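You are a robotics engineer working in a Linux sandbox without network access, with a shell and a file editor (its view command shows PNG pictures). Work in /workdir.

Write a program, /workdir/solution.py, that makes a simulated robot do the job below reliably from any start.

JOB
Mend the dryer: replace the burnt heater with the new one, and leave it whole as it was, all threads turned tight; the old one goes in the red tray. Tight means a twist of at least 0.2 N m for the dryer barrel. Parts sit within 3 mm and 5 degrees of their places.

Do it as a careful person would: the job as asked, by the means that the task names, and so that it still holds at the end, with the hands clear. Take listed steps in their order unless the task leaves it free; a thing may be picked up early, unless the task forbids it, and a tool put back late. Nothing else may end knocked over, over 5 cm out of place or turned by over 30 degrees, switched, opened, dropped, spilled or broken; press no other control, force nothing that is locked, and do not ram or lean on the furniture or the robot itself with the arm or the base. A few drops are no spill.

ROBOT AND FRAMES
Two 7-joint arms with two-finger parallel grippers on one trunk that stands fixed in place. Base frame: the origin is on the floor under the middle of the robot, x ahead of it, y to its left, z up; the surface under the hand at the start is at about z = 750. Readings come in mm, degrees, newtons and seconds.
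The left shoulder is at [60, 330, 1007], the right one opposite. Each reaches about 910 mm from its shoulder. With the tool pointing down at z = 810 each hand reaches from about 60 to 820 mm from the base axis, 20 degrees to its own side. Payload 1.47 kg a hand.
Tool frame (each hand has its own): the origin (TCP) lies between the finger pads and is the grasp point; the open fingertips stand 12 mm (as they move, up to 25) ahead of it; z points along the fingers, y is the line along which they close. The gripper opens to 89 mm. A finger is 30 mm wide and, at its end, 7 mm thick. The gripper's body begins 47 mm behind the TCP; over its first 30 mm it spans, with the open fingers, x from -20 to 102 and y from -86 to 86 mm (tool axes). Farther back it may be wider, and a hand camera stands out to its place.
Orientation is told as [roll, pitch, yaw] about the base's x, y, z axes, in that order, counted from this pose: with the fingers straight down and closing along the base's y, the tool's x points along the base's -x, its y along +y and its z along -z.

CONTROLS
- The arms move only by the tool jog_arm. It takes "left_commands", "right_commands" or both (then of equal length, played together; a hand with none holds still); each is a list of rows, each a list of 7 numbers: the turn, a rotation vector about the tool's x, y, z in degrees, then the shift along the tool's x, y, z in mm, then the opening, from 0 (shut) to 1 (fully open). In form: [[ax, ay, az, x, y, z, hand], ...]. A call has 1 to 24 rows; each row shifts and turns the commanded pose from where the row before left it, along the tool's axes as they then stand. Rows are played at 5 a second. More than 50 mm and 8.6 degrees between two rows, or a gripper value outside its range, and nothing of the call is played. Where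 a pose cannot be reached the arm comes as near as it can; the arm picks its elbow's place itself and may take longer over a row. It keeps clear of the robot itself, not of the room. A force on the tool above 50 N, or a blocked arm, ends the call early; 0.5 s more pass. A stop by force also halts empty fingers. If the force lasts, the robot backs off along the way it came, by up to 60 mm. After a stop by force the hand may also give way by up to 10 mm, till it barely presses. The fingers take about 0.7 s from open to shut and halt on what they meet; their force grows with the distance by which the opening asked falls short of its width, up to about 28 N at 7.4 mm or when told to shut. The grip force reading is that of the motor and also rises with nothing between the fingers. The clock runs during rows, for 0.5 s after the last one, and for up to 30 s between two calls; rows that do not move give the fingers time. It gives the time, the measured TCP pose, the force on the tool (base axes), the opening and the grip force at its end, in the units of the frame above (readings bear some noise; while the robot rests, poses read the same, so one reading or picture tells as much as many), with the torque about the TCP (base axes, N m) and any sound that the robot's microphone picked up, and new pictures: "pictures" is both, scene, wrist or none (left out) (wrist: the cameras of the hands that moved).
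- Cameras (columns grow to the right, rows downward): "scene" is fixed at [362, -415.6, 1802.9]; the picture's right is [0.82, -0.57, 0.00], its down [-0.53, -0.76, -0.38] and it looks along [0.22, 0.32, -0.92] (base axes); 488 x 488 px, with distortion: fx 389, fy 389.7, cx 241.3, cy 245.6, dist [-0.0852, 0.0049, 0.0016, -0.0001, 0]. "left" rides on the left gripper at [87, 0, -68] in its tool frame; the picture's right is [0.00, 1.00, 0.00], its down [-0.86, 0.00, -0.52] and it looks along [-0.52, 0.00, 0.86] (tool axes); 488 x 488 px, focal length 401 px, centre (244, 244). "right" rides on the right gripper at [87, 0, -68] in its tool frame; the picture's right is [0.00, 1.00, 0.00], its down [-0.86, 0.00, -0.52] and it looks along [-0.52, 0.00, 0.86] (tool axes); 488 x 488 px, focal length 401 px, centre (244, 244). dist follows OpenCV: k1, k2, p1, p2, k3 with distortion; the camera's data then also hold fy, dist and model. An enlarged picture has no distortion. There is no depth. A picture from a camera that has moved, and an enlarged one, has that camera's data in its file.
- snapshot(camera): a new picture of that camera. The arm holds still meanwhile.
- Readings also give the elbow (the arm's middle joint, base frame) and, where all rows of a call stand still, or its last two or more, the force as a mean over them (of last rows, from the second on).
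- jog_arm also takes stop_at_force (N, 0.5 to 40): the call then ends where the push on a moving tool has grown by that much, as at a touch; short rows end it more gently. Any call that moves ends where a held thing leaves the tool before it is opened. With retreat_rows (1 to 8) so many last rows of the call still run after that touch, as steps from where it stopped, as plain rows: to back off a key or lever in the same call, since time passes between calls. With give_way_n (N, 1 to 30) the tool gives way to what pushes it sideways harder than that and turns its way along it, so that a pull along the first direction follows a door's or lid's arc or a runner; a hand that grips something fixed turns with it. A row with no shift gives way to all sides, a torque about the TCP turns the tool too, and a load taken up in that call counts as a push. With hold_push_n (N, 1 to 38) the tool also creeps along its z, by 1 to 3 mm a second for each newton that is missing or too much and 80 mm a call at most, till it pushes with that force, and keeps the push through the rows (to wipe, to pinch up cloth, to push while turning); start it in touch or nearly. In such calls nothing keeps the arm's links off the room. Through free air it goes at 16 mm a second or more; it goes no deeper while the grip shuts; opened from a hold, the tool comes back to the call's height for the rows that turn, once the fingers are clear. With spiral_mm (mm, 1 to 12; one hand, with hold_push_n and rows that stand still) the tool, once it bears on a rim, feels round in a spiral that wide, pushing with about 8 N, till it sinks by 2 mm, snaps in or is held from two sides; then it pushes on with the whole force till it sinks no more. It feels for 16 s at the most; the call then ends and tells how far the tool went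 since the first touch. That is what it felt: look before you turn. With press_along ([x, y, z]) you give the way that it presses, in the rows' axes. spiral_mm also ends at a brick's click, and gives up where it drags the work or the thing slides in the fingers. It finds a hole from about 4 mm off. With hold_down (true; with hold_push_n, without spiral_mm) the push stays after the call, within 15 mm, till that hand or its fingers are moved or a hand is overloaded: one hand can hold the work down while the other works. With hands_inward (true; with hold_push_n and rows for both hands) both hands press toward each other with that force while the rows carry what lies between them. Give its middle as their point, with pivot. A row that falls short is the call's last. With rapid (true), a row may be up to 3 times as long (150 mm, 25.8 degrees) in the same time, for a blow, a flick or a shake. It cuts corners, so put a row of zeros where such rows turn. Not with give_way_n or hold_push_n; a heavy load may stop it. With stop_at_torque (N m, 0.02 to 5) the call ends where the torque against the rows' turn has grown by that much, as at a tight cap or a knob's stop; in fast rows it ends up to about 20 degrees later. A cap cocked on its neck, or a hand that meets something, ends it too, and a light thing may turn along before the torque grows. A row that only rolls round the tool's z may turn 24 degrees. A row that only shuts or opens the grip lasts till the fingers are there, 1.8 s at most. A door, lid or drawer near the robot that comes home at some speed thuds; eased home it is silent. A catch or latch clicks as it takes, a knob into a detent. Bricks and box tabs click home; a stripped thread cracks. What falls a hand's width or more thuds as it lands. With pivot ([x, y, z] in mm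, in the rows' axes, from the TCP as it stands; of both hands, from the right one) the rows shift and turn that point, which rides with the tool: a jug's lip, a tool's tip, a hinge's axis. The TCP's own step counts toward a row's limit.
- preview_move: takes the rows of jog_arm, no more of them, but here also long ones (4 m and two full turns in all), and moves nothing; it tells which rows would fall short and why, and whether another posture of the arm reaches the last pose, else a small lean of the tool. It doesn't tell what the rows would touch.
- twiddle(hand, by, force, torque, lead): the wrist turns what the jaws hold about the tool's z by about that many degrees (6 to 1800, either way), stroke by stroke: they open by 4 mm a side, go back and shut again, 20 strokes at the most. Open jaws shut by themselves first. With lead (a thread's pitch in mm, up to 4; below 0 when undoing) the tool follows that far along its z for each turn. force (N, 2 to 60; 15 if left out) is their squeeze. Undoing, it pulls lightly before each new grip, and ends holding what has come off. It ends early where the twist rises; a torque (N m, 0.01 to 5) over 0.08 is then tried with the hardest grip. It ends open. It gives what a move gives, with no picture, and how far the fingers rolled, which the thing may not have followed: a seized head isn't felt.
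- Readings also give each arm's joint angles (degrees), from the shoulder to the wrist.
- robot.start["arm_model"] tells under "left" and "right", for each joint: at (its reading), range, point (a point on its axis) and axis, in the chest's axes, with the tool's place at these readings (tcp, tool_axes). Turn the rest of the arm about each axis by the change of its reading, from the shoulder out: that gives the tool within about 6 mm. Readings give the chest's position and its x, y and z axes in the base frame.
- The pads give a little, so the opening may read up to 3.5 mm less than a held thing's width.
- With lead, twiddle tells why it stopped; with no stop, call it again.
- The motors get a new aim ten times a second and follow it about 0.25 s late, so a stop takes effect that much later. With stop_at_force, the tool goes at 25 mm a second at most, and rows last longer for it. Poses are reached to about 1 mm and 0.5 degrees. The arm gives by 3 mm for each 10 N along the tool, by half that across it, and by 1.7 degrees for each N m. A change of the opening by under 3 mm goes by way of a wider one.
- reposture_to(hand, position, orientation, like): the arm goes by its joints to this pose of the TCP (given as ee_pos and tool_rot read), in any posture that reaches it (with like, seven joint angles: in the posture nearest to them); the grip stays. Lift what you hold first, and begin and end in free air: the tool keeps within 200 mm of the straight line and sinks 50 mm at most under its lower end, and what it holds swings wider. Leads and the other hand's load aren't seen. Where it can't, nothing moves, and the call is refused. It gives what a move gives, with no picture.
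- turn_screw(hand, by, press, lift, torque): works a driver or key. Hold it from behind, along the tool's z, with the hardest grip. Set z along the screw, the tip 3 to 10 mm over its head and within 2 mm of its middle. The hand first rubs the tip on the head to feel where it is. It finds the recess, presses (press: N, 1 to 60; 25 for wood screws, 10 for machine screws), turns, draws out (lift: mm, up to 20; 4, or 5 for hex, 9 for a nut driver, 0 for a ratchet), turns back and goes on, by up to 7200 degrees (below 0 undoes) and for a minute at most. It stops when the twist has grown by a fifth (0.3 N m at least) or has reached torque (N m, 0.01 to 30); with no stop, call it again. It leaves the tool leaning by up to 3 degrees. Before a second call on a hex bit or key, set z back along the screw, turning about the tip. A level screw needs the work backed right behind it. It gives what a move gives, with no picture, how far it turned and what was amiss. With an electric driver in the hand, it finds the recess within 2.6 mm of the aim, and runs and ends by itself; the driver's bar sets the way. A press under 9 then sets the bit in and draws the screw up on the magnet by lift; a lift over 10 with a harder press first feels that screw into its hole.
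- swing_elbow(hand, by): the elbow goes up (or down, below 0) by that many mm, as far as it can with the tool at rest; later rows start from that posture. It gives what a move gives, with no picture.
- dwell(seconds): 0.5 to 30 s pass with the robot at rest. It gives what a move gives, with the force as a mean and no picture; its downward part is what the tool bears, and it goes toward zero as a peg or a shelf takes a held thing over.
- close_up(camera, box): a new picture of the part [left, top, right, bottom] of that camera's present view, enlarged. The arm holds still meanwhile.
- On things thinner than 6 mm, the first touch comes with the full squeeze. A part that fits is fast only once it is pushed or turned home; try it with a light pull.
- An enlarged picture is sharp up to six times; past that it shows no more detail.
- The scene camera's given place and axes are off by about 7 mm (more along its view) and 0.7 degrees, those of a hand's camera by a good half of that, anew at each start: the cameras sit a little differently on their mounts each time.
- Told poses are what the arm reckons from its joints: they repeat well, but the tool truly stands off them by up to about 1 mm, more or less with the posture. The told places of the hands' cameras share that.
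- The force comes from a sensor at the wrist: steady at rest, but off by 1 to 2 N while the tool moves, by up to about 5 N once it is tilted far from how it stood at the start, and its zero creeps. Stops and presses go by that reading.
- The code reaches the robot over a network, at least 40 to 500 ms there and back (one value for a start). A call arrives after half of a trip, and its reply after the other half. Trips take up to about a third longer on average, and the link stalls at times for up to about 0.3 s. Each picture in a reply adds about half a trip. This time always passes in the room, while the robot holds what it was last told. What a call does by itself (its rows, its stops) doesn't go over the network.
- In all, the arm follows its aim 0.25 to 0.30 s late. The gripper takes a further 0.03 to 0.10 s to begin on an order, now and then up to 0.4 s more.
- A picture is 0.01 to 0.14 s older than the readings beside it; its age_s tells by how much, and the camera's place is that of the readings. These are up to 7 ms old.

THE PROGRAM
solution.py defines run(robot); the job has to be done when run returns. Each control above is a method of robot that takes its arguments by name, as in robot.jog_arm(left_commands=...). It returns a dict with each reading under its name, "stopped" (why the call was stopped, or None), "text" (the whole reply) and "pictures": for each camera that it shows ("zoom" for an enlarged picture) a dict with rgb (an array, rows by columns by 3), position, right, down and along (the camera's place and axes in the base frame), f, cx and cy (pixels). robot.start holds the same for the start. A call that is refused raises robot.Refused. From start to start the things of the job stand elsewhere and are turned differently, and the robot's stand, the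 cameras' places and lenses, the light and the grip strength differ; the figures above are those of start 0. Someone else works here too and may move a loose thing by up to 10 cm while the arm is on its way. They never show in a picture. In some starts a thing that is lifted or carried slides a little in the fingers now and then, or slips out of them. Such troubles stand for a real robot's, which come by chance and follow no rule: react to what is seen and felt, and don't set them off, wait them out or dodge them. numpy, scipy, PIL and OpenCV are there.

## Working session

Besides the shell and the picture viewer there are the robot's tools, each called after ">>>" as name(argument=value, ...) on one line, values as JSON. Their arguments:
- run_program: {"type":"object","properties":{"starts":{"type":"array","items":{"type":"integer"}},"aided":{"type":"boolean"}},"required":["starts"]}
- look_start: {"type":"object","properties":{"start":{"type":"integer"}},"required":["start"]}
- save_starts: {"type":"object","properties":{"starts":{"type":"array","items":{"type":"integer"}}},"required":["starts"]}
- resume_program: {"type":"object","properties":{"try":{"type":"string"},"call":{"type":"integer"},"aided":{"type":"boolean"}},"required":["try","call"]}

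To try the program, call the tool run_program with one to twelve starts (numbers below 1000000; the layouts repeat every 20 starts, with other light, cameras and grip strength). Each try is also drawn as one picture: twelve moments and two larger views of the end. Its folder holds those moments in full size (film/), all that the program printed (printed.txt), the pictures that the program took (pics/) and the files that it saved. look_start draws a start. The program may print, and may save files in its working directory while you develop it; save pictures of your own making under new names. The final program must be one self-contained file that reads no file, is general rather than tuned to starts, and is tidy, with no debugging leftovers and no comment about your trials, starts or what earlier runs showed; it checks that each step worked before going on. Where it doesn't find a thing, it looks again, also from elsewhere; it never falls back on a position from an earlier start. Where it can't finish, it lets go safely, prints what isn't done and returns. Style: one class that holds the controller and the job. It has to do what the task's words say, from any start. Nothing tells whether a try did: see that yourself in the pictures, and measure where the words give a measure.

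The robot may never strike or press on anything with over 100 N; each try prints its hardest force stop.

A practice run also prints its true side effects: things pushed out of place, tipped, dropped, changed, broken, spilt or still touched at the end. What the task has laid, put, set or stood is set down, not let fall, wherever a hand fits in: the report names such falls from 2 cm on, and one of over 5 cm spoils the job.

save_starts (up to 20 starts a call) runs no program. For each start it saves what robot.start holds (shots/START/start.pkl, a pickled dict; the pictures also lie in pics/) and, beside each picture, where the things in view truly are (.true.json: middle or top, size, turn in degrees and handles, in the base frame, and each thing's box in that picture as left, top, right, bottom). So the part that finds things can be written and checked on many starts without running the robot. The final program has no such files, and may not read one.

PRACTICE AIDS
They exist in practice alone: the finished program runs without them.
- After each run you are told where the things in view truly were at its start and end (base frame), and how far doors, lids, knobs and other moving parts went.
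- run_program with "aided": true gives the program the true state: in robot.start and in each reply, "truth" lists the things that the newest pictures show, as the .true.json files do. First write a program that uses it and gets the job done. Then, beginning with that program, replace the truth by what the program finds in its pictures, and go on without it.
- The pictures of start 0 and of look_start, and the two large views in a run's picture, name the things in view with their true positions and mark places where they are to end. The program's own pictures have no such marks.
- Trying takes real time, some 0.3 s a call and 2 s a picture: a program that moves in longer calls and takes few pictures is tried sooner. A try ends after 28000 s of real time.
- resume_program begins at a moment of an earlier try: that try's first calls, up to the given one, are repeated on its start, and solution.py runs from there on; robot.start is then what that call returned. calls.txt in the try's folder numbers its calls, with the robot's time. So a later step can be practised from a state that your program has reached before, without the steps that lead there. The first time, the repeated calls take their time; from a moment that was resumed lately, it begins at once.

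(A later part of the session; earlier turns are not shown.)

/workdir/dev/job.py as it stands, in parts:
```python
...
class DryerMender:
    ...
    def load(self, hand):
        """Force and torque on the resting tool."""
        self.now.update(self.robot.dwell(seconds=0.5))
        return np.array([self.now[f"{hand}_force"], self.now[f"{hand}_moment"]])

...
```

```bash
cd /workdir/dev; cat job.py | head -420
```

```text
# ---------------------------------------------------------------- the job

THREAD_TURN, THREAD_RISE, STROKE = 1080.0, 6.0, 216.0
TIGHT = 0.42
TRAY_FLOOR = DESK + 4

SIDE = {"left": 1, "right": -1}
WORK_WINDING = 20.0
TIPS = 23.0
WRIST_LENGTH, ARM_REACH = 247.0, 712.0
TO_TOOL = np.array([-1.0, 1.0, -1.0])
STILL = np.eye(4)


class DryerMender:
    """Replaces the dryer's heater.

    Hand poses are the tool's with z up and x ahead. A LookupError means that a
    thing is not where it should be, so that the step can be tried anew; a
    RuntimeError means that the job cannot go on.
    """

    def __init__(self, robot):
        self.robot = robot
        self.now = dict(robot.start)
        self.lens = {hand: robot.start["pictures"][hand] for hand in SIDE}
        self.camera_to_hand = {hand: np.linalg.inv(told_camera(self.lens[hand])) @ self.hand_pose(hand) for hand in SIDE}
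        self.mount = {hand: np.eye(4) for hand in SIDE}
        self.opening = {hand: OPEN for hand in SIDE}
        self.held = {hand: None for hand in SIDE}
        self.grasp = {}
        self.things = {}
        self.jig = self.tray = self.axis = None
        self.first_yaw = {}

    # ------------------------------------------------------- what is where

    def note(self, shape, where, sure=True):
        self.things[shape.name] = SimpleNamespace(shape=shape, pose=where, sure=sure)

    def note_fallen(self, hand):
        """Remember the place under the hand as the first one to look at for the part that it held."""
        shape, where = self.held[hand], self.held_pose(hand)
        z = np.clip(where[2, 3], shape.seat, max(self.stack_top(), shape.seat)) if apart(where, self.jig) < 40 else DESK
        self.note(shape, upright([*where[:2, 3], z], yaw_of(where)), sure=False)

    def on_dryer(self, where):
        return apart(where, self.jig) < 20 and where[2, 3] > DESK + 40

    def seated(self, thing, slack=2.0):
        return self.on_dryer(thing.pose) and abs(thing.pose[2, 3] - thing.shape.seat) < slack and tilt_of(thing.pose) < 3

    def in_tray(self, thing):
        x, y, z = np.abs(apply(np.linalg.inv(self.tray), middle_of(thing.shape, thing.pose)))
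        return x < 52 and y < 37 and z < 33

    def stack_top(self):
        return max(hull(thing.shape, thing.pose)[:, 2].max() for thing in self.things.values() if self.on_dryer(thing.pose))

    def obstacles(self, but):
        """What is known to stand on the desk, as upright cylinders: x, y, radius, top."""
        posts = [(*self.jig[:2, 3], 34, BODY.seat), (*self.jig[:2, 3], 56, DESK + 42)]
        posts += [(*apply(self.jig, (x, 0, 0))[:2], 42, DESK + 52) for x in (60, 100, 135)]
        posts += [(*apply(self.tray, np.add(a, np.subtract(b, a) * t))[:2], 8, DESK + 30)
                  for a, b in rim(68, 53, 0, 0) for t in np.linspace(0, 1, 12)]
        posts += [(*apply(thing.pose, (0, 0, thing.shape.height * t))[:2], thing.shape.radius,
                   hull(thing.shape, thing.pose)[:, 2].max())
                  for name, thing in self.things.items() if name != but.name for t in (0.1, 0.5, 0.9)]
        return np.array(posts)

    # -------------------------------------------------------------- motion

    def hand_pose(self, hand):
        turn = Rotation.from_euler("xyz", self.now[f"{hand}_tool_rot"], degrees=True)
        return pose(self.now[f"{hand}_ee_pos"], turn.as_rotvec(degrees=True))

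    def held_pose(self, hand):
        return self.hand_pose(hand) @ self.grasp[hand]

    def holding(self, hand, where, above=0.0):
        """The hand pose that has the held part this far above a pose."""
        return shifted(where, (0, 0, above)) @ np.linalg.inv(self.grasp[hand])

    def load(self, hand):
        """Force and torque on the resting tool."""
        self.now.update(self.robot.dwell(seconds=0.5))
        return np.array([self.now[f"{hand}_force"], self.now[f"{hand}_moment"]])

    def winding(self, hand, where):
        """How far a hand pose is rolled toward the side on which the wrist has room."""
        return (SIDE[hand] * yaw_of(where) + 50) % 360 - 50

    def work_pose(self, hand, position, winding=WORK_WINDING):
        return upright(position, SIDE[hand] * winding)

    def arm_span(self, hand, where):
        shoulder = apply(pose(self.now["chest position"]), (60, 330 * SIDE[hand], 0))
        return apply(where, (0, 0, WRIST_LENGTH)) - shoulder

    def overreach(self, hand, where):
        return np.linalg.norm(self.arm_span(hand, where)) - ARM_REACH

    def raised(self, hand, where, z):
        """The hand pose brought up to height z, or as near to that as the arm reaches."""
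        span = self.arm_span(hand, where)
        room = np.sqrt(max(ARM_REACH ** 2 - span[0] ** 2 - span[1] ** 2, 0.0)) - span[2]
        return shifted(where, (0, 0, max(min(z - where[2, 3], room), 0.0)))

    def within_reach(self, hand, where):
        """The hand pose drawn toward the shoulder until the arm reaches it."""
        while self.overreach(hand, where) > -3:
            where = shifted(where, -5 * unit(self.arm_span(hand, where) * [1, 1, 0]))
        return where

    def play(self, hand, steps, openings=(), **stops):
        """Play steps in the hand's own axes; tells whether something stopped them."""
        openings = [*openings, *[self.opening[hand]] * len(steps)]
        rows = [[*map(float, turn_of(step) * TO_TOOL), *map(float, step[:3, 3] * TO_TOOL), min(width / OPEN, 1.0)]
                for step, width in zip(steps, openings)]
        for first in range(0, len(rows), 24):
            self.now.update(self.robot.jog_arm(**{f"{hand}_commands": rows[first:first + 24]}, **stops))
            if self.now["stopped"]:
                break
        stopped = bool(self.now["stopped"])
        shape = self.held[hand]
        if shape and stopped:
            self.load(hand)
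        if shape and self.now[f"{hand}_gripper_width"] < shape.width - 9:
            self.note_fallen(hand)
            self.set_fingers(hand, OPEN)
            raise LookupError(f"the {shape.name} left the fingers")
        return stopped

    def move(self, hand, goal, step=40.0, touch=None):
        """Go straight to a hand pose; with `touch` (N), tells whether a push that hard ended the move."""
        if self.overreach(hand, goal) > 4:
            raise RuntimeError(f"a place is out of the {hand} arm's reach")
        ends = [np.array([*where[:3, 3], *turn_of(where @ upright((0, 0, 0), -yaw_of(where)))[:2],
                          SIDE[hand] * self.winding(hand, where)]) for where in (self.hand_pose(hand), goal)]
        span = ends[1] - ends[0]
        count = int(max(np.linalg.norm(span[:3]) / step, (np.linalg.norm(span[3:5]) + abs(span[5])) / 8)) + 1
        path = [pose(way[:3], (*way[3:5], 0)) @ upright((0, 0, 0), way[5]) for way in np.linspace(*ends, count + 1)]
        steps = [np.linalg.inv(a) @ b for a, b in zip(path, path[1:])]
        if touch and self.play(hand, steps, stop_at_force=touch):
            return True
        if not touch and self.play(hand, steps + [STILL] * 2):
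            if self.held[hand]:
                self.check_grasp(hand)
            raise LookupError(f"the {hand} arm was stopped on its way")
        miss = np.linalg.inv(goal) @ self.hand_pose(hand)
        if np.linalg.norm(miss[:3, 3]) > 12 or np.linalg.norm(turn_of(miss)) > 4:
            raise RuntimeError(f"the {hand} arm fell short of its goal")
        return False

    def settle(self, hand, goal):
        """Go to a hand pose and work off what the arm's friction leaves of the move."""
        for _ in range(3):
            self.move(hand, goal)
            miss = np.linalg.inv(goal) @ self.hand_pose(hand)
            if np.linalg.norm(miss[:2, 3]) < 0.5 and abs(miss[2, 3]) < 1.0 and tilt_of(miss) < 0.45:
                return

    def rise(self, hand, by, step=20.0):
        start = self.hand_pose(hand)
        self.move(hand, self.raised(hand, start, start[2, 3] + by) if by > 0 else shifted(start, (0, 0, by)), step)

    def travel(self, hand, goal):
        """Go up, across and down, so high that a part clears the work even if it slides to the fingertips."""
        start = self.hand_pose(hand)
        if apart(start, goal) > 20 or np.linalg.norm(turn_of(np.linalg.inv(start) @ goal)) > 20:
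            tops = [hull(thing.shape, thing.pose)[:, 2].max() for thing in self.things.values()]
            hang = TIPS + 3 + (self.held[hand].height if self.held[hand] else 25)
            for end in (start, goal):
                above = self.raised(hand, end, max([top + hang for top in tops] + [DESK + 175]))
                if above[2, 3] > end[2, 3] + 5:
                    self.move(hand, above, 30.0 if end is start else 40.0)
        self.move(hand, goal, 30.0)

    def roll(self, hand, by, step=24.0, **stops):
        count = int(np.ceil(abs(by) / step))
        return self.play(hand, [upright((0, 0, 0), by / count)] * count, **stops)

    def set_fingers(self, hand, width, via=()):
        self.held[hand] = None
        self.opening[hand] = width
        if self.play(hand, [STILL] * (len(via) + 2), via):
            self.play(hand, [STILL] * 2)

    def grip(self, hand, shape, where):
        self.set_fingers(hand, 0, via=[shape.width + 5])
        if abs(self.now[f"{hand}_gripper_width"] - shape.width) > 6:
            self.set_fingers(hand, shape.width + 24)
            raise LookupError(f"the fingers did not close on the {shape.name}")
        self.held[hand] = shape
        self.grasp[hand] = np.linalg.inv(self.hand_pose(hand)) @ where
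        self.things.pop(shape.name, None)

    def release(self, hand):
        shape = self.held[hand]
        self.note(shape, self.held_pose(hand))
        self.set_fingers(hand, shape.width + 18, via=[shape.width + 3])

    def let_go(self, hand):
        """Open the fingers and draw them up off the part."""
        top = hull(self.held[hand], self.held_pose(hand))[:, 2].max()
        self.release(hand)
        self.rise(hand, top + 45 - self.hand_pose(hand)[2, 3])

    def rest(self, hand):
        self.travel(hand, self.work_pose(hand, (400, 420 * SIDE[hand], DESK + 330)))

    # -------------------------------------------------------------- seeing

    def look(self, hand, points=None):
        """A picture from the hand's camera: all of its view, or enlarged on some points."""
        box = [0, 0, SIZE, SIZE]
        if points is not None:
            lens = self.lens[hand]
            camera = self.hand_pose(hand) @ np.linalg.inv(self.camera_to_hand[hand]) @ self.mount[hand]
            whole = SimpleNamespace(camera=camera, f=lens["f"], centre=np.array([lens["cx"], lens["cy"]]))
            pixels = np.clip(project(whole, points)[0], 0, SIZE)
            side = int(np.clip(np.ptp(pixels, axis=0).max(), SIZE / 5, SIZE))
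            left, top = np.clip((pixels.min(0) + pixels.max(0) - side) / 2, 0, SIZE - side).astype(int).tolist()
            box = [left, top, left + side, top + side]
        picture = self.robot.close_up(camera=hand, box=box)["pictures"]["zoom"]
        return make_view(picture, self.mount[hand], told_camera(picture) @ self.camera_to_hand[hand],
                         self.now[f"{hand}_gripper_width"])

    def overviews(self, hand, centre):
        """Wide views from high over the desk: of a spot, then of what lies around it."""
        for x, y in ((0, 0), (-110, 0), (60, 170), (60, -170), (-110, 170), (-110, -170), (0, 330), (0, -330)):
            place = (max(centre[0] + x - 90, 280), centre[1] + y - SIDE[hand] * 35, DESK + 340)
            viewpoint = self.within_reach(hand, self.work_pose(hand, place))
            if SIDE[hand] * viewpoint[1, 3] > -160:
                self.travel(hand, viewpoint)
                if not self.held[hand] and self.opening[hand] < OPEN:
                    self.set_fingers(hand, OPEN)
                yield self.look(hand)

    def make_out(self, hand, shape, guesses, span, loose):
        """The best fit of a part, in any of its forms, near one of the guesses."""
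        view = self.look(hand, np.concatenate([hull(shape, guess, span + 5) for guess in guesses]))
        forms = (SHIELD, TUBE) if shape.name == SHIELD.name else (shape,)
        return likeliest(find_near(view, form, guess, span, loose) for form in forms for guess in guesses)

    def inspect(self, hand, shape, guess, loose):
        """Measure a part from close above, from several sides if need be; None if it is not near the guess."""
        fits = []
        for winding in (0, 0, 100, 200):
            place = [*middle_of(shape, guess)[:2], hull(shape, guess)[:, 2].max() + 45]
            self.travel(hand, self.within_reach(hand, self.work_pose(hand, place, WORK_WINDING + winding)))
            found = self.make_out(hand, shape, [guess], 16, loose)
            if found.support < 0.45 and not fits:
                return None
            fits.append(found)
            if found.support > 0.68 and np.linalg.norm(middle_of(shape, found.pose) - middle_of(shape, guess)) < 8:
                return found
            guess = likeliest(fits).pose
        return likeliest(fits) if likeliest(fits).support > 0.58 else None

    def sightings(self, hand, shape, centre):
        """Look round from high up for a part: on the dryer, standing on the desk, or lying there."""
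        others = [middle_of(thing.shape, thing.pose) for name, thing in self.things.items() if name != shape.name]
        for wide in self.overviews(hand, centre):
            below = max(hull(thing.shape, thing.pose)[:, 2].max() for name, thing in self.things.items()
                        if name != shape.name and self.on_dryer(thing.pose))
            perches = [upright([*self.axis, z]) for z in np.arange(shape.seat, below + 6, 6)]
            for attitude in (None, upright((0, 0, DESK + 3)), lying(shape)):
                if attitude is None:
                    groups = [perches] if in_sight(wide, hull(shape, perches[0])).all() else []
                else:
                    groups = [[where] for where in rough_poses(wide, shape, attitude)
                              if np.linalg.norm(others - middle_of(shape, where), axis=1).min() > 25]
                if groups and apart(wide.hand, self.hand_pose(hand)) + abs(wide.hand[2, 3] - self.hand_pose(hand)[2, 3]) > 5:
                    self.travel(hand, wide.hand)
                fits = [self.make_out(hand, shape, guesses, 24, attitude is not None) for guesses in groups]
                yield from sorted((found for found in fits if found.support > 0.55), key=lambda found: -found.support)

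    def locate(self, hand, shape):
        """Measure a part where it was last seen; if it is not there, look for it."""
        known = self.things[shape.name]
        found = self.inspect(hand, known.shape, known.pose, not self.seated(known, 3.0)) if known.sure else None
        if found is None:
            inspected = (self.inspect(hand, rough.shape, rough.pose, True)
                         for rough in self.sightings(hand, known.shape, known.pose[:3, 3]))
            found = next(filter(None, inspected), None)
        if found is None:
            raise RuntimeError(f"the {shape.name} is nowhere to be seen")
        self.note(found.shape, found.pose)
        if found.shape is TUBE and GRILLE.name not in self.things:
            self.note(GRILLE, upright([*found.pose[:2, 3], DESK]), sure=False)
        return found

    def locate_tray(self, hand, centre):
        for wide in self.overviews(hand, centre):
            found = find_tray(wide)
            if found.support > 0.6:
                self.tray = found.pose
                return
        raise RuntimeError("the red tray is nowhere to be seen")

    def calibrate(self, hand, shape, guess):
        """Find how the camera truly sits on the hand, from views all round a shape on the dryer."""
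        views, places = [], []
        for above, winding in ((110, 0), (40, 0), (40, 105), (40, 210)):
            low = self.work_pose(hand, guess[:3, 3] + (0, 0, shape.height + 40), WORK_WINDING + winding)
            goal = self.raised(hand, low, shape.seat + shape.height + above)
            if winding:
                self.roll(hand, SIDE[hand] * 105)
            self.travel(hand, goal)
            view = self.look(hand, hull(shape, guess, 25))
            found = likeliest(find_standing(view, shape, shifted(guess, (0, 0, dz)), 20) for dz in (-12, -4, 4, 12))
            if found.support < 0.45:
                raise LookupError(f"the {hand} camera does not make out the {shape.name}")
            views.append(view)
            places.append(found.pose[:3, 3] - (0, 0, shape.seat))
            if len(views) == 1:
                guess = shifted(found.pose, (0, 0, shape.seat - found.pose[2, 3]))
        slopes = np.vstack([np.hstack([-view.told[:3, :3], np.eye(3)[:, :2]]) for view in views])
        rough = np.linalg.lstsq(slopes, np.concatenate(places), rcond=None)[0]
        found = fit(views, shape, upright([*rough[3:], shape.seat], yaw_of(guess)),
                    [2, 2, 0, 0, 0, 2 if shape.period else 0], mount=self.mount[hand] @ pose(rough[:3]))
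        if found.support < 0.55:
            raise LookupError(f"the {hand} camera's views of the {shape.name} do not agree")
        self.mount[hand] = found.mount
        self.axis = found.pose[:2, 3]

    def check_grasp(self, hand):
        """Measure anew how the held part sits in the fingers; gives its pose.

        If the shield slides far, the pads catch the grille and may have lost the shield.
        """
        shape, guess = self.held[hand], self.held_pose(hand)
        view = self.look(hand, hull(shape, shifted(guess, (0, 0, -8)), 12))
        found = find_held(view, shape, guess)
        grasp = np.linalg.inv(view.hand) @ found.pose
        if found.support < 0.5 or (shape is SHIELD and -grasp[2, 3] > shape.hold + 14):
            self.note_fallen(hand)
            raise LookupError(f"the {shape.name} is not safe in the fingers")
        self.grasp[hand] = grasp
        return found.pose

    # ------------------------------------------------------------ planning

    def clearance(self, where, shape):
        """Least distance from the obstacles of the gripper's lower corners, opened round a part."""
        half = shape.width / 2 + 12
        corners = [(x, side * (half + out), z) for x in (-15, 15) for side in (-1, 1) for out, z in ((8, -TIPS), (30, 15))]
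        corners += [(x, y, 45) for x in (20, -20, -60, -102) for y in (-86, -43, 0, 43, 86)] + [(-125, 0, 50)]
        corners += [(45, y, z) for y in (-45, 0, 45) for z in (100, 150, 200, 250)]
        points, posts = apply(where, corners)[:, None], self.obstacles(shape)
        aside = np.linalg.norm(points[..., :2] - posts[:, :2], axis=2) - posts[:, 2]
        return np.maximum(aside, points[..., 2] - posts[:, 3]).min()

    def best_hand_pose(self, hand, shape, choices):
        """Of hand poses that all serve, the one best for the wrist, the reach and the things around."""
        def cost(where):
            winding = self.winding(hand, where)
            room = np.inf if self.on_dryer(where) else self.clearance(where, shape)
            return (abs(winding - (180 if lies(where) else WORK_WINDING)) + 30 * max(-winding, winding - 275, 0)
                    + 20 * max(15 - room, 0) + 100 * max(self.overreach(hand, where), 0))
        return min(choices, key=cost)

    def free_spot(self, hand, shape):
        """A bare place on the desk, on the hand's own side of the dryer, to stand a part on."""
        wish = self.jig[:3, 3] + (-85, 250 * SIDE[hand], 0)
        posts = self.obstacles(BODY)
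        spots = [wish + (x, y, 0) for x in range(-45, 121, 15) for y in range(-210, 211, 15)]
        spots = [spot for spot in spots
                 if (np.linalg.norm(spot[:2] - posts[:, :2], axis=1) - posts[:, 2]).min() > 55
                 and self.overreach(hand, upright(spot + (0, 0, 230))) < -15
                 and self.clearance(self.work_pose(hand, spot + (0, 0, shape.hold)), shape) > 22]
        for wide in self.overviews(hand, wish):
            if self.held[hand]:
                wide.blockers = [(self.held[hand], self.held_pose(hand))]
            shares = clutter(wide, spots, 62)
            if len(spots) and shares.min() < 0.1:
                return min(zip(spots, shares), key=lambda item: np.linalg.norm(item[0] - wish) + 3000 * item[1])[0]
        raise RuntimeError("there is no free place on the desk")

    # ------------------------------------------------------------ handling

    def close_on(self, hand, thing, choices):
        """Lower the open hand over a part, to the best of these hand poses, and grip it."""
        shape, goal = thing.shape, self.best_hand_pose(hand, thing.shape, choices)
        way = hull(shape, thing.pose)[:, 2].max() + TIPS + 8 - goal[2, 3]
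        self.travel(hand, goal @ pose((0, 0, way)))
        self.set_fingers(hand, shape.width + 24)
        found = None
        if not self.move(hand, goal @ pose((0, 0, 3)), 4.0, touch=4):
            self.settle(hand, goal)
            found = find_held(self.look(hand, hull(shape, thing.pose, 12)), shape, thing.pose)
        if not found or found.support < 0.5 or np.linalg.norm(found.pose[:3, 3] - thing.pose[:3, 3]) > 4:
            self.rise(hand, way + 15)
            raise LookupError(f"the {shape.name} is not between the fingers")
        self.grip(hand, shape, found.pose)

    def pick(self, hand, thing):
        """Grip a part from above and lift it clear of what it stands on."""
        if lies(thing.pose):
            thing = self.stand_up(hand, thing)
        shape, on_dryer = thing.shape, self.on_dryer(thing.pose)
        if shape is BARREL and on_dryer and thing.pose[2, 3] < BARREL.seat + THREAD_RISE + 3:
            self.unscrew(hand, thing)
        else:
            spins = range(90, 450, 60) if shape.period == 60 else range(0, 360, 5)
            self.close_on(hand, thing, [thing.pose @ upright((0, 0, shape.hold), spin) for spin in spins])
        if on_dryer and shape.name == SHIELD.name and BURNT.name in self.things:
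            self.shed_burnt_heater(hand)
        top = self.stack_top() if on_dryer else thing.pose[2, 3]
        self.rise(hand, top + 30 - self.held_pose(hand)[2, 3], 10.0)
        self.check_grasp(hand)

    def stand_up(self, hand, thing):
        """Take a lying part across its waist, leaning toward its top, and stand it on its foot."""
        shape = thing.shape
        spot = self.free_spot(hand, shape)
        along = thing.pose[:3, 2]
```

```bash
cd /workdir/dev; cat job.py | tail -n +421; echo ------; cat hook.py; echo -----; cat lv.py
```

```text
        waist = apply(thing.pose, (0, 0, max(0.57 * shape.height, 36)))
        waist[2] = max(waist[2], hull(shape, thing.pose)[:, 2].min() + TIPS + 7)
        heading = np.degrees(np.arctan2(-along[1], -along[0]))
        self.close_on(hand, thing, [upright(waist, heading) @ pose(turn=(0, -20, 0))])
        self.rise(hand, 45, 10.0)
        self.check_grasp(hand)
        self.set_down(hand, spot)
        thing = self.locate(hand, shape)
        if lies(thing.pose):
            raise LookupError(f"the {shape.name} fell over")
        return thing

    def shed_burnt_heater(self, hand):
        """Raise the shield a little and rock it until the heater, which may come along, is back on its seat."""
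        heater = self.things[BURNT.name].pose
        self.rise(hand, 8.0, 2.0)
        for turn in (4, -8, 8, -8, 8, -4):
            if flange_is_down(self.look(hand, hull(BURNT, heater, 15)), heater[:3, 3]):
                return
            self.roll(hand, turn, 2.0)

    def carry_over(self, hand, targets, above):
        """Bring the held part over the best of these poses, all at one place; gives that pose."""
        goal = self.best_hand_pose(hand, self.held[hand], [self.holding(hand, target) for target in targets])
        target = goal @ self.grasp[hand]
        self.travel(hand, self.raised(hand, goal, goal[2, 3] + above))
        self.check_grasp(hand)
        return target

    def set_down(self, hand, spot):
        """Stand the held part on a level spot, feeling for it."""
        shape = self.held[hand]
        target = self.carry_over(hand, [upright(spot, yaw) for yaw in range(0, 360, 5)], 45)
        touched = (self.move(hand, self.holding(hand, target, 14), 4.0, touch=4)
                   or self.move(hand, self.holding(hand, target, -6), 2.0, touch=3))
        if not touched or abs(self.check_grasp(hand)[2, 3] - spot[2]) > 4:
            raise LookupError(f"the {shape.name} found no footing")
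        self.let_go(hand)

    def put_aside(self, hand):
        """Put down whatever the fingers hold, without relying on how it sits in them."""
        shape = self.held[hand]
        spot = self.free_spot(hand, shape)
        attitude = self.hand_pose(hand) if lies(self.grasp[hand]) else self.work_pose(hand, spot)
        lowest = upright(spot + (0, 0, TIPS + 2), yaw_of(attitude))
        self.travel(hand, shifted(lowest, (0, 0, shape.height + 10)))
        touched = self.move(hand, lowest, 2.0, touch=3)
        if touched and shape is SHIELD:
            self.move(hand, lowest, 1.0, touch=30)
        self.set_fingers(hand, shape.width + 18, via=[shape.width + 3])
        self.note(GRILLE if shape is SHIELD and not touched else shape, upright(spot))
        self.rise(hand, shape.height + 20)

    def feel_ledge(self, hand, unloaded):
        """Press lightly, and tell from the torque on which side the held part's rim is caught."""
        start = self.hand_pose(hand)
        for _ in range(3):
            self.rise(hand, -2.0)
            force, torque = self.load(hand) - unloaded
            if force[2] > 2:
                break
        self.move(hand, shifted(start, (0, 0, 2)))
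        return unit(np.array([-torque[1], torque[0], 0.0])) if force[2] > 2 else np.zeros(3)

    def fit_on(self, hand, z, yaw, slack):
        """Lower the held part over the dryer's axis to height z, edging off every ledge that it meets."""
        shape = self.held[hand]
        entry = self.stack_top() - z
        turns = np.arange(0, 360, shape.period or (360 if shape is BARREL else 5))
        target = self.carry_over(hand, [upright([*self.axis, z], yaw + turn) for turn in turns], entry + shape.height - 20)
        self.move(hand, self.holding(hand, target, entry + 12), 4.0, touch=4)
        self.settle(hand, self.holding(hand, target, entry + 9))
        self.check_grasp(hand)
        self.settle(hand, self.holding(hand, target, entry + 4))
        unloaded, aim = self.load(hand), target
        for _ in range(12):
            self.move(hand, self.holding(hand, aim, -5), 2.0, touch=4)
            where = self.check_grasp(hand)
            above = where[2, 3] - z
            if above < slack:
                return
            offset = where[:3, 3] - target[:3, 3] + 0.7 * self.feel_ledge(hand, unloaded)
            aim = shifted(target, np.clip(offset * [1, 1, 0], -2.5, 2.5))
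            self.settle(hand, self.holding(hand, aim, above + 2))
        raise LookupError(f"the {shape.name} does not go onto its seat")

    def install(self, hand, shape):
        """Put a part on its seat on the dryer, turned as the first one was, wherever it is now."""
        thing = self.locate(hand, shape)
        if not self.fitted(thing):
            self.pick(hand, thing)
            if self.held[hand] is BARREL:
                self.fit_on(hand, BARREL.seat + THREAD_RISE, 0.0, 2.6)
                self.tighten(hand)
            else:
                self.fit_on(hand, shape.seat, self.first_yaw[shape.period], 1.8)
                self.rise(hand, -3.0)
            self.let_go(hand)
            thing = self.locate(hand, shape)
            if not self.seated(thing):
                raise LookupError(f"the {shape.name} does not sit on the dryer")
        self.axis = thing.pose[:2, 3]

    def fitted(self, thing):
        period = thing.shape.period
        askew = period and abs(wrap(yaw_of(thing.pose) - self.first_yaw[period], period)) > 4
        return self.seated(thing) and not askew and thing.shape is not BARREL

    def regrip_barrel(self, hand, winding, z):
        """Let go of the barrel, whose foot is now at height z, and take it again with the hand wound anew."""
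        where = upright([*self.axis, z], yaw_of(self.held_pose(hand)))
        self.release(hand)
        self.roll(hand, SIDE[hand] * (winding - self.winding(hand, self.hand_pose(hand))))
        self.move(hand, self.work_pose(hand, where[:3, 3] + (0, 0, BARREL.hold), winding))
        self.grip(hand, BARREL, where)

    def unscrew(self, hand, barrel):
        """Turn the barrel back until a light pull no longer brings the dryer's weight along."""
        z, top = barrel.pose[2, 3], BARREL.seat + THREAD_RISE
        self.axis = barrel.pose[:2, 3]
        unloaded = self.load(hand)
        self.close_on(hand, barrel, [self.work_pose(hand, barrel.pose[:3, 3] + (0, 0, BARREL.hold), WORK_WINDING + STROKE)])
        for _ in range(round(2 * THREAD_TURN / STROKE)):
            self.roll(hand, STROKE)
            z = min(z + THREAD_RISE * STROKE / THREAD_TURN, top)
            if z > top - 0.6:
                self.roll(hand, 20)
                self.rise(hand, 5.0, 2.0)
                if (self.load(hand) - unloaded)[0, 2] > -2.6:
                    return
                self.rise(hand, -5.0, 2.0)
            self.regrip_barrel(hand, WORK_WINDING + STROKE, z)
        raise RuntimeError("the barrel does not come off its thread")

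    def tighten(self, hand):
        """Screw the held barrel down: briskly at first, slowly near the end, and last by measured twist."""
        turned, zero = 0.0, self.load(hand)[1, 2]
        while turned < 1.8 * THREAD_TURN:
            before = self.winding(hand, self.hand_pose(hand))
            self.rise(hand, -1.2)
            brisk = float(np.clip(THREAD_TURN - 50 - turned, 0, STROKE))
            stopped = brisk > 0 and self.roll(hand, -brisk, stop_at_torque=0.15)
            if not stopped and brisk < STROKE:
                stopped = self.roll(hand, brisk - STROKE, 4.0, stop_at_torque=0.15)
            while (stopped or self.load(hand)[1, 2] - zero > 0.15) and self.winding(hand, self.hand_pose(hand)) < 275:
                stopped = False
                if self.load(hand)[1, 2] - zero > TIGHT:
                    return
                self.roll(hand, -3.0)
            turned += self.winding(hand, self.hand_pose(hand)) - before
            self.regrip_barrel(hand, WORK_WINDING, BARREL.seat + THREAD_RISE * max(1 - turned / THREAD_TURN, 0))
        raise LookupError("the barrel does not tighten")

    # --------------------------------------------------------------- steps

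    def find_dryer(self, hand):
        for wide in self.overviews(hand, (530, 0)):
            for guess in rough_poses(wide, BARREL, upright((0, 0, BARREL.seat))):
                found = self.make_out(hand, BARREL, [guess], 24, False)
                if found.support > 0.58:
                    plates = [upright([*found.pose[:2, 3], DESK], yaw) for yaw in range(0, 360, 2)]
                    return found.pose, best_fit(wide, JIG, best_of(wide, JIG, plates, 3), [3, 3, 0, 0, 0, 3], (4, 3, 2, 1, 0.6))
        raise RuntimeError("the dryer is nowhere to be seen")

    def survey(self, hand):
        self.rest("left")
        barrel, plate = self.find_dryer(hand)
        self.note(BARREL, barrel)
        self.calibrate(hand, BARREL, upright([*barrel[:2, 3], BARREL.seat]))
        self.jig = upright([*self.axis, DESK], yaw_of(plate.pose))
        self.first_yaw = {HEATER.period: yaw_of(self.jig), None: 0.0}
        for shape in (BODY, BURNT, SHIELD, BARREL):
            self.note(shape, upright([*self.axis, shape.seat]))
        self.locate_tray(hand, self.axis + (40, -250))

    def take_off(self, hand, shape):
        """Get a part off the dryer and stand it on the desk."""
        known = self.things[shape.name]
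        spot = self.free_spot(hand, shape) if known.sure and self.on_dryer(known.pose) else None
        thing = self.locate(hand, shape)
        if thing.shape is SHIELD:
            self.first_yaw.setdefault(SHIELD.period, yaw_of(thing.pose))
        if apart(thing.pose, self.jig) < 150 or lies(thing.pose):
            spot = self.free_spot(hand, shape) if spot is None else spot
            self.pick(hand, thing)
            self.set_down(hand, spot)

    def discard_burnt_heater(self, hand):
        self.locate_tray(hand, self.tray[:2, 3])
        thing = self.locate(hand, BURNT)
        if not (self.in_tray(thing) and lies(thing.pose)):
            self.pick(hand, thing)
            self.set_down(hand, self.tray[:3, 3] + (0, 0, TRAY_FLOOR - DESK))
            self.locate_tray(hand, self.tray[:2, 3])
            if not self.in_tray(self.locate(hand, BURNT)):
                raise LookupError("the burnt heater is not in the tray")
        self.rest(hand)

    def fit_new_heater(self, hand):
        if HEATER.name not in self.things:
            self.calibrate(hand, BODY, upright([*self.axis, BODY.seat], yaw_of(self.jig)))
            self.note(HEATER, upright([*(self.axis + (40, 250)), DESK]), sure=False)
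        self.install(hand, HEATER)
        self.rest(hand)

    def refit_shield(self, hand):
        self.axis = self.locate(hand, HEATER).pose[:2, 3]
        self.install(hand, SHIELD)

    def refit_grille(self, hand):
        if self.things[SHIELD.name].shape is TUBE:
            self.install(hand, GRILLE)

    def attempt(self, hand, step, *arguments):
        """Do a step, anew with an empty hand each time that a thing was not where it should be."""
        for tries_left in reversed(range(4)):
            try:
                if self.held[hand]:
                    self.put_aside(hand)
                return step(hand, *arguments)
            except LookupError:
                if not tries_left:
                    raise

    def withdraw(self):
        """Leave both hands empty and clear of the work, as far as they can be."""
        for hand in SIDE:
            try:
                if self.held[hand]:
                    self.put_aside(hand)
                self.rest(hand)
            except (LookupError, RuntimeError, self.robot.Refused) as trouble:
                print(f"The {hand} hand is not clear, because {trouble}.")

    def run(self):
        steps = [("find the dryer and the tray", "right", self.survey),
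                 ("take off the barrel", "right", self.take_off, BARREL),
                 ("take off the heat shield", "right", self.take_off, SHIELD),
                 ("put the burnt heater in the red tray", "right", self.discard_burnt_heater),
                 ("fit the new heater", "left", self.fit_new_heater),
                 ("refit the heat shield", "right", self.refit_shield),
                 ("refit the grille", "right", self.refit_grille),
                 ("screw the barrel on tight", "right", self.install, BARREL)]
        for index, (_, *step) in enumerate(steps):
            try:
                self.attempt(*step)
            except (LookupError, RuntimeError, self.robot.Refused) as trouble:
                print(f"Stopped because {trouble}. Not done: " + "; ".join(step[0] for step in steps[index:]) + ".")
                break
        self.withdraw()


def run(robot):
    DryerMender(robot).run()
------


# ======== development logging (not part of the final program)
import sys as _sys, pickle as _pk, traceback as _tb, functools as _ft, time as _time
_L=open('log.txt','w'); _S=SimpleNamespace(depth=0,n=0,truth={},job=None,view=None)
np.set_printoptions(precision=1,suppress=True,linewidth=200)
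def _log(*a): print(' '*_S.depth+' '.join(str(x) for x in a),file=_L,flush=True)
def _f(x):
    if isinstance(x,np.ndarray) and x.shape==(4,4): return '<%s %s>'%(' '.join('%.1f'%v for v in x[:3,3]),' '.join('%.1f'%v for v in [*turn_of(x@upright((0,0,0),-yaw_of(x)))[:2],yaw_of(x)]))
    if isinstance(x,SimpleNamespace):
        if hasattr(x,'support'): return '%s sup %.2f'%(_f(x.pose),x.support)
        return getattr(x,'name','view')
    if isinstance(x,float): return '%.2f'%x
    if isinstance(x,tuple): return '('+' '.join(_f(v) if not isinstance(v,np.ndarray) else np.array2string(v,precision=2) for v in x)+')'
    return str(x)[:60]
class _R:
    def __init__(s,r): s._r=r; s.start=r.start; s.Refused=r.Refused; s.calls=0
    def __getattr__(s,n):
        fn=getattr(s._r,n)
        def call(**kw):
            o=fn(**kw); s.calls+=1
            tr=o.get('truth')
            if tr and n in('close_up','snapshot'): _S.truth={t['name']:t for t in (tr['things'] if isinstance(tr,dict) else tr) if 'centre' in t}
            if n=='jog_arm':
                h='left' if 'left_commands' in kw else 'right'
                ex=[l[:140] for l in o['text'].split('\n') if not l.startswith(('left_','right_','chest','clock','truth','stopped in row')) and 'allow a turn' not in l and l.strip()]
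                _log('.%d t%.0f %s n%d'%(s.calls,o['clock'],h[0],len(kw[h+'_commands'])),*o[h+'_ee_pos'],'|',*o[h+'_tool_rot'],'F',*o[h+'_force'],'M',*o[h+'_moment'],'w',o[h+'_gripper_width'],'J7',round(o[h+'_joint angles'][6]),'STOP '+o['stopped'][:90] if o['stopped'] else '',ex or '')
            return o
        return call
_NAMES={'barrel':('dryer barrel',45),'heat shield':('heat shield',27.5),'new heater':('new heater',24),'burnt heater':('burnt heater',24)}
def _wrapv(name):
    fn=globals()[name]
    def w(view,shape,*a,**k):
        r=fn(view,shape,*a,**k); e=''
        if shape.name in _NAMES and _NAMES[shape.name][0] in _S.truth:
            t=_S.truth[_NAMES[shape.name][0]]; e='err %s ttilt %s tyaw %s'%(apply(r.pose,(0,0,_NAMES[shape.name][1]))-t['centre'],t['tilt'],t['yaw'])
        _log('~',name,'v%d'%getattr(view,'n',-1),shape.name,_f(r),e)
        _pk.dump((getattr(view,'n',-1),name,shape.name,r.pose,r.support),_FITS); _FITS.flush()
        return r
    globals()[name]=w
_FITS=open('fits.pkl','wb'); _VIEWS=open('views.pkl','wb')
for _n in('find_standing','find_held','find_lying'):
    if _n in globals(): _wrapv(_n)
_mv=make_view
def make_view(picture,mount,hand,opening):
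    v=_mv(picture,mount,hand,opening); _S.n+=1; v.n=_S.n
    _pk.dump((_S.n,{**picture,'rgb':cv2.imencode('.png',picture['rgb'])[1]},mount,hand,opening,_S.truth),_VIEWS); _VIEWS.flush()
    return v
def _wrap(name):
    fn=getattr(DryerMender,name)
    @_ft.wraps(fn)
    def w(self,*a,**k):
        _log('>',name,*map(_f,a),'call',self.robot.calls); _S.depth+=1
        if _S.depth==1 or name in('fit_on','tighten','pick_from_desk'): _pk.dump({k:v for k,v in vars(self).items() if k not in('robot','now')}|{'cam':{h:{k:v for k,v in self.robot.start['pictures'][h].items() if k!='rgb'} for h in SIDE}},open('state_%d.pkl'%self.robot.calls,'wb'))
        try: r=fn(self,*a,**k)
        except Exception as e: _S.depth-=1; _log('!',name,repr(e)); raise
        _S.depth-=1
        if r is not None: _log('<',name,_f(r), _f(self.mount[a[0]]) if name=='calibrate' else '')
        return r
    setattr(DryerMender,name,w)
for _n,_v in list(vars(DryerMender).items()):
    if callable(_v) and _n not in('__init__','run','hand_pose','winding','work_pose','overreach','play','move','rise','travel','roll','set_fingers','look','viewpoints','obstacles','clearance','grip_poses','best_hand_pose','settle','release','attempt'): _wrap(_n)
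def run(robot):
    t=_time.process_time(); import os; _log(os.getcwd())
    try: DryerMender(_R(robot)).run()
    except Exception: _log(_tb.format_exc()); print('CRASH',_tb.format_exc()[-600:])
    _log('cpu',_time.process_time()-t)
-----
import pickle,sys,cv2,numpy as np
sys.path.insert(0,'/workdir/dev')
from dt import *
def views(d):
    V={}
    f=open(f'/workdir/runs/{d}/views.pkl','rb')
    while True:
        try: n,pic,mount,hand,op,T=pickle.load(f)
        except EOFError: break
        pic['rgb']=cv2.imdecode(pic['rgb'],1)
        v=make_view(pic,mount,hand,op); v.raw=pic['rgb']; v.T=T; v.n=n; v.pic=pic; v.mount=mount; V[n]=v
    return V
def fits(d):
    F=[]; f=open(f'/workdir/runs/{d}/fits.pkl','rb')
    while True:
        try: F.append(pickle.load(f))
        except EOFError: return F
import vis
SH={s.name:s for s in vars(vis).values() if isinstance(s,SimpleNamespace) and hasattr(s,'rings') and s is not vis.TUBE}; SH["tube"]=vis.TUBE
if __name__=='__main__':
    d=sys.argv[1]; V=views(d); F=fits(d)
    ns=[int(a) for a in sys.argv[2].split(',')]
    I=[]
    for n in ns:
        ff=[f for f in F if f[0]==n and f[2] in SH]
        ff=sorted(ff,key=lambda f:-f[4])[:1]
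        I.append(draw(V[n],[(SH[f[2]],f[3]) for f in ff] if len(sys.argv)<4 else [],text='v%d %s'%(n,' '.join('%.2f'%f[4] for f in ff))))
    sheet(I,min(3,len(I)))
```

```bash
cd /workdir/dev; cat dt.py; ls /workdir/runs | tail -20; ls /workdir/runs/015_start39 | head -30; sed -n 1,12p /workdir/runs/015_start39/log.txt
```

```text
import pickle,glob,sys,cv2,numpy as np
sys.path.insert(0,'/workdir/dev')
from vis import *
from scipy.spatial.transform import Rotation as Rot
R0=np.diag([-1.,1.,-1.])
def toolpose(o,h):
    T=np.eye(4); T[:3,:3]=Rot.from_euler('xyz',o[h+'_tool_rot'],degrees=True).as_matrix(); T[:3,3]=o[h+'_ee_pos']; return T
RUNS=sorted(glob.glob('/workdir/runs/01[12]_start*'),key=lambda s:int(s.split('start')[1]))
def load(d,n,mount=np.eye(4)):
    f=glob.glob(f'{d}/{n}*.pkl')
    if not f: return None,None
    f=sorted(f)[0]
    pic,T,o=pickle.load(open(f,'rb')); h='left' if '_l_' in f else 'right'
    v=make_view(pic,mount[h] if isinstance(mount,dict) else mount,toolpose(o,h),o[h+'_gripper_width']); v.raw=pic['rgb']; v.h=h
    return v,T
def draw(v,items,S=1,gamma=.75,text='',sp=1.5):
    im=np.ascontiguousarray((255*(np.clip(v.rgb/200,0,1))**gamma).astype(np.uint8)[...,::-1]) if not hasattr(v,'raw') else np.ascontiguousarray((255*(v.raw/255.)**gamma).astype(np.uint8)[...,::-1])
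    im=cv2.resize(im,None,fx=S,fy=S,interpolation=cv2.INTER_CUBIC if S>=1 else cv2.INTER_AREA)
    for shape,where in items:
        p,t,r,_=outline(v,shape,where,sp)
        if not len(p): continue
        uv=project(v,apply(where,p))[0]
        for (a,b),k in zip((uv+.5)*S-.5,r): cv2.circle(im,(int(round(a*16)),int(round(b*16))),10,(255,0,255) if k else (0,255,0),-1,cv2.LINE_AA,4)
    cv2.putText(im,text,(4,14),0,.5,(0,255,255),1)
    return im
def sheet(I,cols,f='/workdir/v.png'):
    I=list(I)
    while len(I)%cols: I.append(np.zeros_like(I[0]))
    cv2.imwrite(f,np.vstack([np.hstack(I[i:i+cols]) for i in range(0,len(I),cols)]))
np.set_printoptions(precision=2,suppress=True,linewidth=170)
012_start6
012_start7
012_start8
012_start9
013_start0
013_start1
013_start5
014_start0
015_start22
015_start23
015_start24
015_start25
015_start26
015_start27
015_start28
015_start29
015_start30
015_start36
015_start37
015_start39
calls.txt
film
film.png
fits.pkl
log.txt
pics
printed.txt
solution.py
state_0.pkl
state_109.pkl
state_140.pkl
state_150.pkl
state_26.pkl
state_80.pkl
views.pkl
/workdir/runs/015_start39
> find_things call 0
 > rest left call 0
  .1 t3 l n10 400.0 419.9 1079.5 | 0.1 0.1 19.8 F -0.4 0.0 0.1 M -0.01 -0.06 0.0 w 88.8 J7 -144  
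 > search right barrel (530 0) 804.00 call 1
  .2 t5 r n9 439.5 34.7 1089.7 | -0.1 0.1 -19.7 F 0.3 0.0 0.0 M -0.01 0.05 0.0 w 88.8 J7 -119  
  .3 t6 r n2 439.4 34.6 1089.8 | -0.1 0.1 -19.7 F 0.3 0.0 0.1 M 0.01 0.05 0.0 w 88.8 J7 -119  
  ~ find_standing v2 barrel <535.5 61.8 801.0 0.0 0.0 0.0> sup 0.62 err [ 5.5 -3.2 -3. ] ttilt 0 tyaw -90.0
 < search <535.5 61.8 801.0 0.0 0.0 0.0> 
 > calibrate right barrel <535.5 61.8 804.0 0.0 0.0 0.0> call 6
  .7 t10 r n6 536.4 61.1 1029.8 | 0.0 0.0 -20.2 F 0.1 -0.1 -0.4 M 0.01 0.01 0.01 w 88.8 J7 -126  
  ~ find_standing v4 barrel <535.6 62.4 800.8 0.0 0.0 0.0> sup 0.63 err [ 5.6 -2.6 -3.2] ttilt 0 tyaw -90.0
```

View /workdir/start0/pics/000_scene.png

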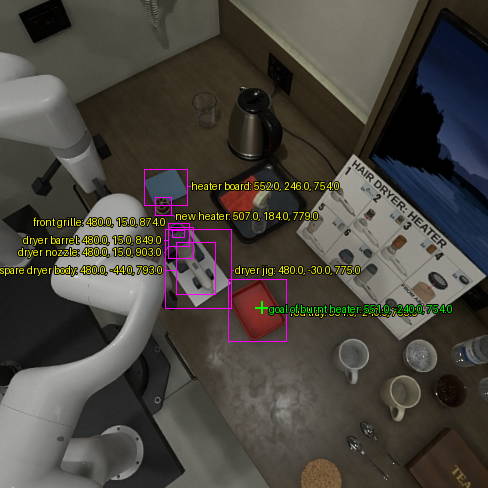

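```bash
cd /workdir/dev; ls /workdir/runs | tail -3; cat ../runs/015_start39/printed.txt | head -60; python - <<'E'
import pickle
s=pickle.load(open('/workdir/shots/0/start.pkl','rb'))
print(s.keys())
print(s['arm_model']['right'])
E
```

```text
015_start36
015_start37
015_start39
Stopped because the new heater is not between the fingers. Not done: fit the new heater; refit the heat shield; screw the barrel on tight; move the hands clear.
dict_keys(['stopped', 'text', 'clock', 'left_ee_pos', 'left_tool_rot', 'left_force', 'left_moment', 'left_gripper_width', 'left_finger_force', 'left_joint angles', 'left_elbow', 'right_ee_pos', 'right_tool_rot', 'right_force', 'right_moment', 'right_gripper_width', 'right_finger_force', 'right_joint angles', 'right_elbow', 'chest position', 'chest axes', 'pictures', 'arm_model'])
{'at': [57.42, -24.26, -19.89, 118.26, -7.86, 84.83, -140.12], 'range': [[-175.0, 175.0], [-116.0, 118.0], [-175.0, 175.0], [-3.0, 181.0], [-175.0, 175.0], [-95.0, 178.0], [-175.0, 175.0]], 'point': [[60.0, -330.0, 0.0], [60.0, -330.0, 0.0], [-4.8, -431.4, 267.1], [34.5, -403.1, 287.4], [308.4, -188.2, 332.6], [308.4, -188.2, 332.6], [366.5, -139.2, 235.5]], 'axis': [[0.0, 0.0, 1.0], [-0.8427, 0.5384, 0.0], [-0.2212, -0.3462, 0.9117], [-0.6254, 0.7677, 0.1398], [0.7639, 0.6389, -0.0913], [-0.6413, 0.7673, 0.0036], [-0.0031, 0.002, -1.0]], 'slides': [False, False, False, False, False, False, False], 'tcp': [366.0, -138.9, 85.7], 'tool_axes': [[-1.0, -0.0001, 0.0031], [-0.0001, 1.0, 0.002], [-0.0031, 0.002, -1.0]]}
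```

```bash
cd /workdir/dev; grep -h -A22 "> tighten" ../runs/015_start22/log.txt | head -0; awk '/> tighten/{f=1} f' ../runs/015_start22/log.txt | grep -E "^\s*\." | tail -22 | cut -c1-210; for d in ../runs/015_*; do echo -n "$d "; grep -h "heat shield <" $d/log.txt | grep find_standing | head -2 | awk '{printf "%s | ", $0}' | sed 's/  */ /g' | cut -c1-230; echo; grep -h -i "jig\|plate" $d/log.txt | head -1; done 2>/dev/null | head -40
```

```text
  .296 t484 r n9 479.3 -34.5 881.5 | 0.1 0.1 124.2 F 0.0 0.5 -0.2 M 0.07 0.18 0.01 w 56.0 J7 52  
  .297 t485 r n2 479.8 -35.2 881.4 | 0.1 0.1 124.2 F 0.1 -0.2 -0.3 M 0.02 0.02 0.0 w 74.8 J7 52  
  .298 t488 r n9 479.9 -34.2 882.6 | -0.1 0.0 -19.9 F 0.4 0.1 0.0 M -0.02 0.06 0.01 w 74.8 J7 -144  
  .299 t489 r n3 479.7 -36.3 881.4 | -0.2 0.0 -20.3 F 0.2 0.2 0.0 M -0.04 0.03 0.01 w 74.8 J7 -144  
  .300 t490 r n3 479.9 -35.0 882.5 | 0.3 -0.3 -19.8 F 0.0 0.2 0.1 M -0.04 0.01 0.0 w 74.8 J7 -144  
   .301 t492 r n2 479.9 -34.9 882.7 | 0.2 -0.3 -19.8 F 0.1 0.1 -0.1 M -0.02 0.01 0.0 w 56.8 J7 -144  
  .302 t493 r n3 480.0 -34.9 882.7 | 0.2 -0.3 -19.8 F -0.4 -0.3 2.4 M -0.02 0.05 0.0 w 56.8 J7 -144  
  .303 t495 r n8 479.8 -34.7 881.5 | 0.0 0.2 154.4 F -0.4 0.5 2.2 M -0.08 0.04 0.05 w 56.8 J7 23  
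  .305 t497 r n1 480.0 -34.8 881.5 | 0.0 0.0 146.3 F -1.2 1.1 2.7 M -0.01 0.11 0.1 w 56.8 J7 31  
  .307 t499 r n1 480.0 -34.7 881.4 | -0.1 0.2 138.3 F 0.2 0.9 2.4 M -0.04 0.11 0.2 w 56.8 J7 38  
  .309 t501 r n1 480.1 -34.6 881.4 | -0.1 0.1 130.9 F 1.1 0.2 0.6 M -0.03 0.05 0.33 w 56.8 J7 45  
  .311 t503 r n1 479.9 -34.6 881.4 | -0.2 0.2 126.6 F 0.8 0.5 0.1 M -0.17 0.26 0.36 w 56.8 J7 49  
  .313 t505 r n1 480.2 -34.7 881.3 | -0.1 0.0 123.6 F 0.2 0.9 0.0 M -0.2 0.26 0.36 w 56.8 J7 52  
  .315 t507 r n1 480.6 -35.2 881.5 | -0.2 0.1 120.7 F 0.5 -0.9 -0.2 M -0.02 0.05 0.56 w 56.8 J7 55  
 .317 t509 r n2 480.7 -35.1 881.5 | -0.1 0.1 119.6 F 0.2 0.1 -0.1 M -0.03 0.04 0.02 w 74.8 J7 56  
 .318 t511 r n7 480.1 -35.5 966.0 | -0.1 0.1 119.6 F 0.1 0.1 -0.4 M -0.02 0.03 0.01 w 74.8 J7 59  
   .319 t513 r n3 479.7 -35.1 982.8 | -0.1 0.1 119.6 F 0.4 0.0 -0.2 M -0.01 0.06 0.01 w 74.8 J7 60  
   .320 t518 r n24 479.7 -35.4 983.0 | 0.2 0.0 -63.9 F 0.1 -0.2 0.2 M 0.0 0.03 0.01 w 74.8 J7 -97  
   .321 t520 r n8 479.9 -35.4 982.6 | 0.1 0.0 -19.9 F 0.2 -0.1 -0.1 M 0.0 0.04 0.01 w 74.8 J7 -136  
   .322 t522 r n3 480.2 -34.4 965.5 | 0.1 -0.1 -19.9 F 0.1 0.1 0.1 M -0.03 0.02 0.0 w 74.8 J7 -138  
 .324 t523 r n3 479.6 -34.6 983.2 | 0.1 0.0 -19.9 F 0.4 0.2 0.0 M -0.04 0.07 0.0 w 74.8 J7 -136  
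 .325 t527 r n16 399.3 -419.2 1080.2 | 0.1 -0.1 -19.9 F 0.1 0.2 -0.2 M -0.03 0.02 0.0 w 74.8 J7 -137  
../runs/015_start22  ~ find_standing v19 heat shield <478.8 -34.7 817.0 0.0 0.0 0.7> sup 0.88 err [-0.2 1.3 0.5] ttilt 0 tyaw -89.0 | ~ find_standing v47 heat shield <409.7 -433.9 749.6 0.0 0.0 -0.2> sup 0.91 err [0.7 1.1 0.1] ttilt 0 tyaw -89.0 | 

../runs/015_start23  ~ find_standing v18 heat shield <580.8 -35.8 817.1 0.0 0.0 0.2> sup 0.87 err [ 0.8 -0.8 0.6] ttilt 0 tyaw -90.0 | ~ find_standing v43 heat shield <495.5 -436.5 749.9 0.0 0.0 1.9> sup 0.88 err [ 0.5 -0.5 0.4] ttilt 0 tyaw -88.0 | 

../runs/015_start24  ~ find_standing v18 heat shield <430.4 -35.8 816.6 0.0 0.0 0.2> sup 0.86 err [ 0.4 -0.8 0.1] ttilt 0 tyaw -90.0 | ~ find_standing v44 heat shield <346.6 -405.2 749.2 0.0 0.0 -2.4> sup 0.85 err [ 0.6 -0.2 -0.3] ttilt 0 tyaw -92.0 

../runs/015_start25  ~ find_standing v18 heat shield <629.2 16.0 816.1 0.0 0.0 0.6> sup 0.88 err [-0.8 1. -0.4] ttilt 0 tyaw -89.0 | ~ find_standing v43 heat shield <530.8 -370.0 749.4 0.0 0.0 -1.1> sup 0.90 err [ 0.8 1. -0.1] ttilt 0 tyaw -91.0 | 

../runs/015_start26  ~ find_standing v18 heat shield <479.4 65.5 816.5 0.0 0.0 0.4> sup 0.88 err [-0.6 0.5 0. ] ttilt 0 tyaw -89.0 | ~ find_standing v44 heat shield <393.8 -320.5 749.2 0.0 0.0 -11.0> sup 0.89 err [-1.2 0.5 -0.3] ttilt 0 tyaw -101.0 |

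../runs/015_start27  ~ find_standing v18 heat shield <529.8 -35.4 816.6 0.0 0.0 -0.1> sup 0.87 err [-0.2 -0.4 0.1] ttilt 0 tyaw -90.0 | 

../runs/015_start28  ~ find_standing v18 heat shield <481.1 -86.5 816.1 0.0 0.0 0.6> sup 0.86 err [ 1.1 -0.5 -0.4] ttilt 0 tyaw -90.0 | ~ find_standing v43 heat shield <396.9 -485.9 748.7 0.0 0.0 1.6> sup 0.90 err [-0.1 -0.9 -0.8] ttilt 0 tyaw -89.0 

../runs/015_start29  ~ find_standing v18 heat shield <580.1 14.9 816.7 0.0 0.0 1.0> sup 0.86 err [ 0.1 -0.1 0.2] ttilt 0 tyaw -90.0 | ~ find_standing v43 heat shield <495.4 -370.8 749.6 0.0 0.0 -2.2> sup 0.83 err [ 0.4 -0.8 0.1] ttilt 0 tyaw -93.0 | 

../runs/015_start30  ~ find_standing v18 heat shield <479.5 -34.9 815.8 0.0 0.0 0.2> sup 0.88 err [-0.5 0.1 -0.7] ttilt 0 tyaw -89.0 | ~ find_standing v43 heat shield <380.3 -420.0 749.4 0.0 0.0 0.6> sup 0.87 err [-0.7 0. -0.1] ttilt 0 tyaw -89.0 | 

../runs/015_start36  ~ find_standing v18 heat shield <629.6 -35.4 816.4 0.0 0.0 0.1> sup 0.86 err [-0.4 -1.4 -0.1] ttilt 0 tyaw -90.0 | ~ find_standing v44 heat shield <545.0 -421.5 749.4 0.0 0.0 -2.1> sup 0.87 err [-1. -0.5 -0.1] ttilt 0 tyaw -92.0 

../runs/015_start37  ~ find_standing v18 heat shield <580.2 -34.5 816.6 0.0 0.0 0.3> sup 0.87 err [0.2 0.5 0.1] ttilt 0 tyaw -90.0 | ~ find_standing v43 heat shield <495.3 -419.7 750.5 0.0 0.0 1.5> sup 0.84 err [0.3 0.3 1. ] ttilt 0 tyaw -89.0 | 

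../runs/015_start39  ~ find_standing v18 heat shield <529.3 64.9 816.5 0.0 0.0 0.6> sup 0.86 err [ 0.3 -0.1 -0. ] ttilt 0 tyaw -89.0 | 
```

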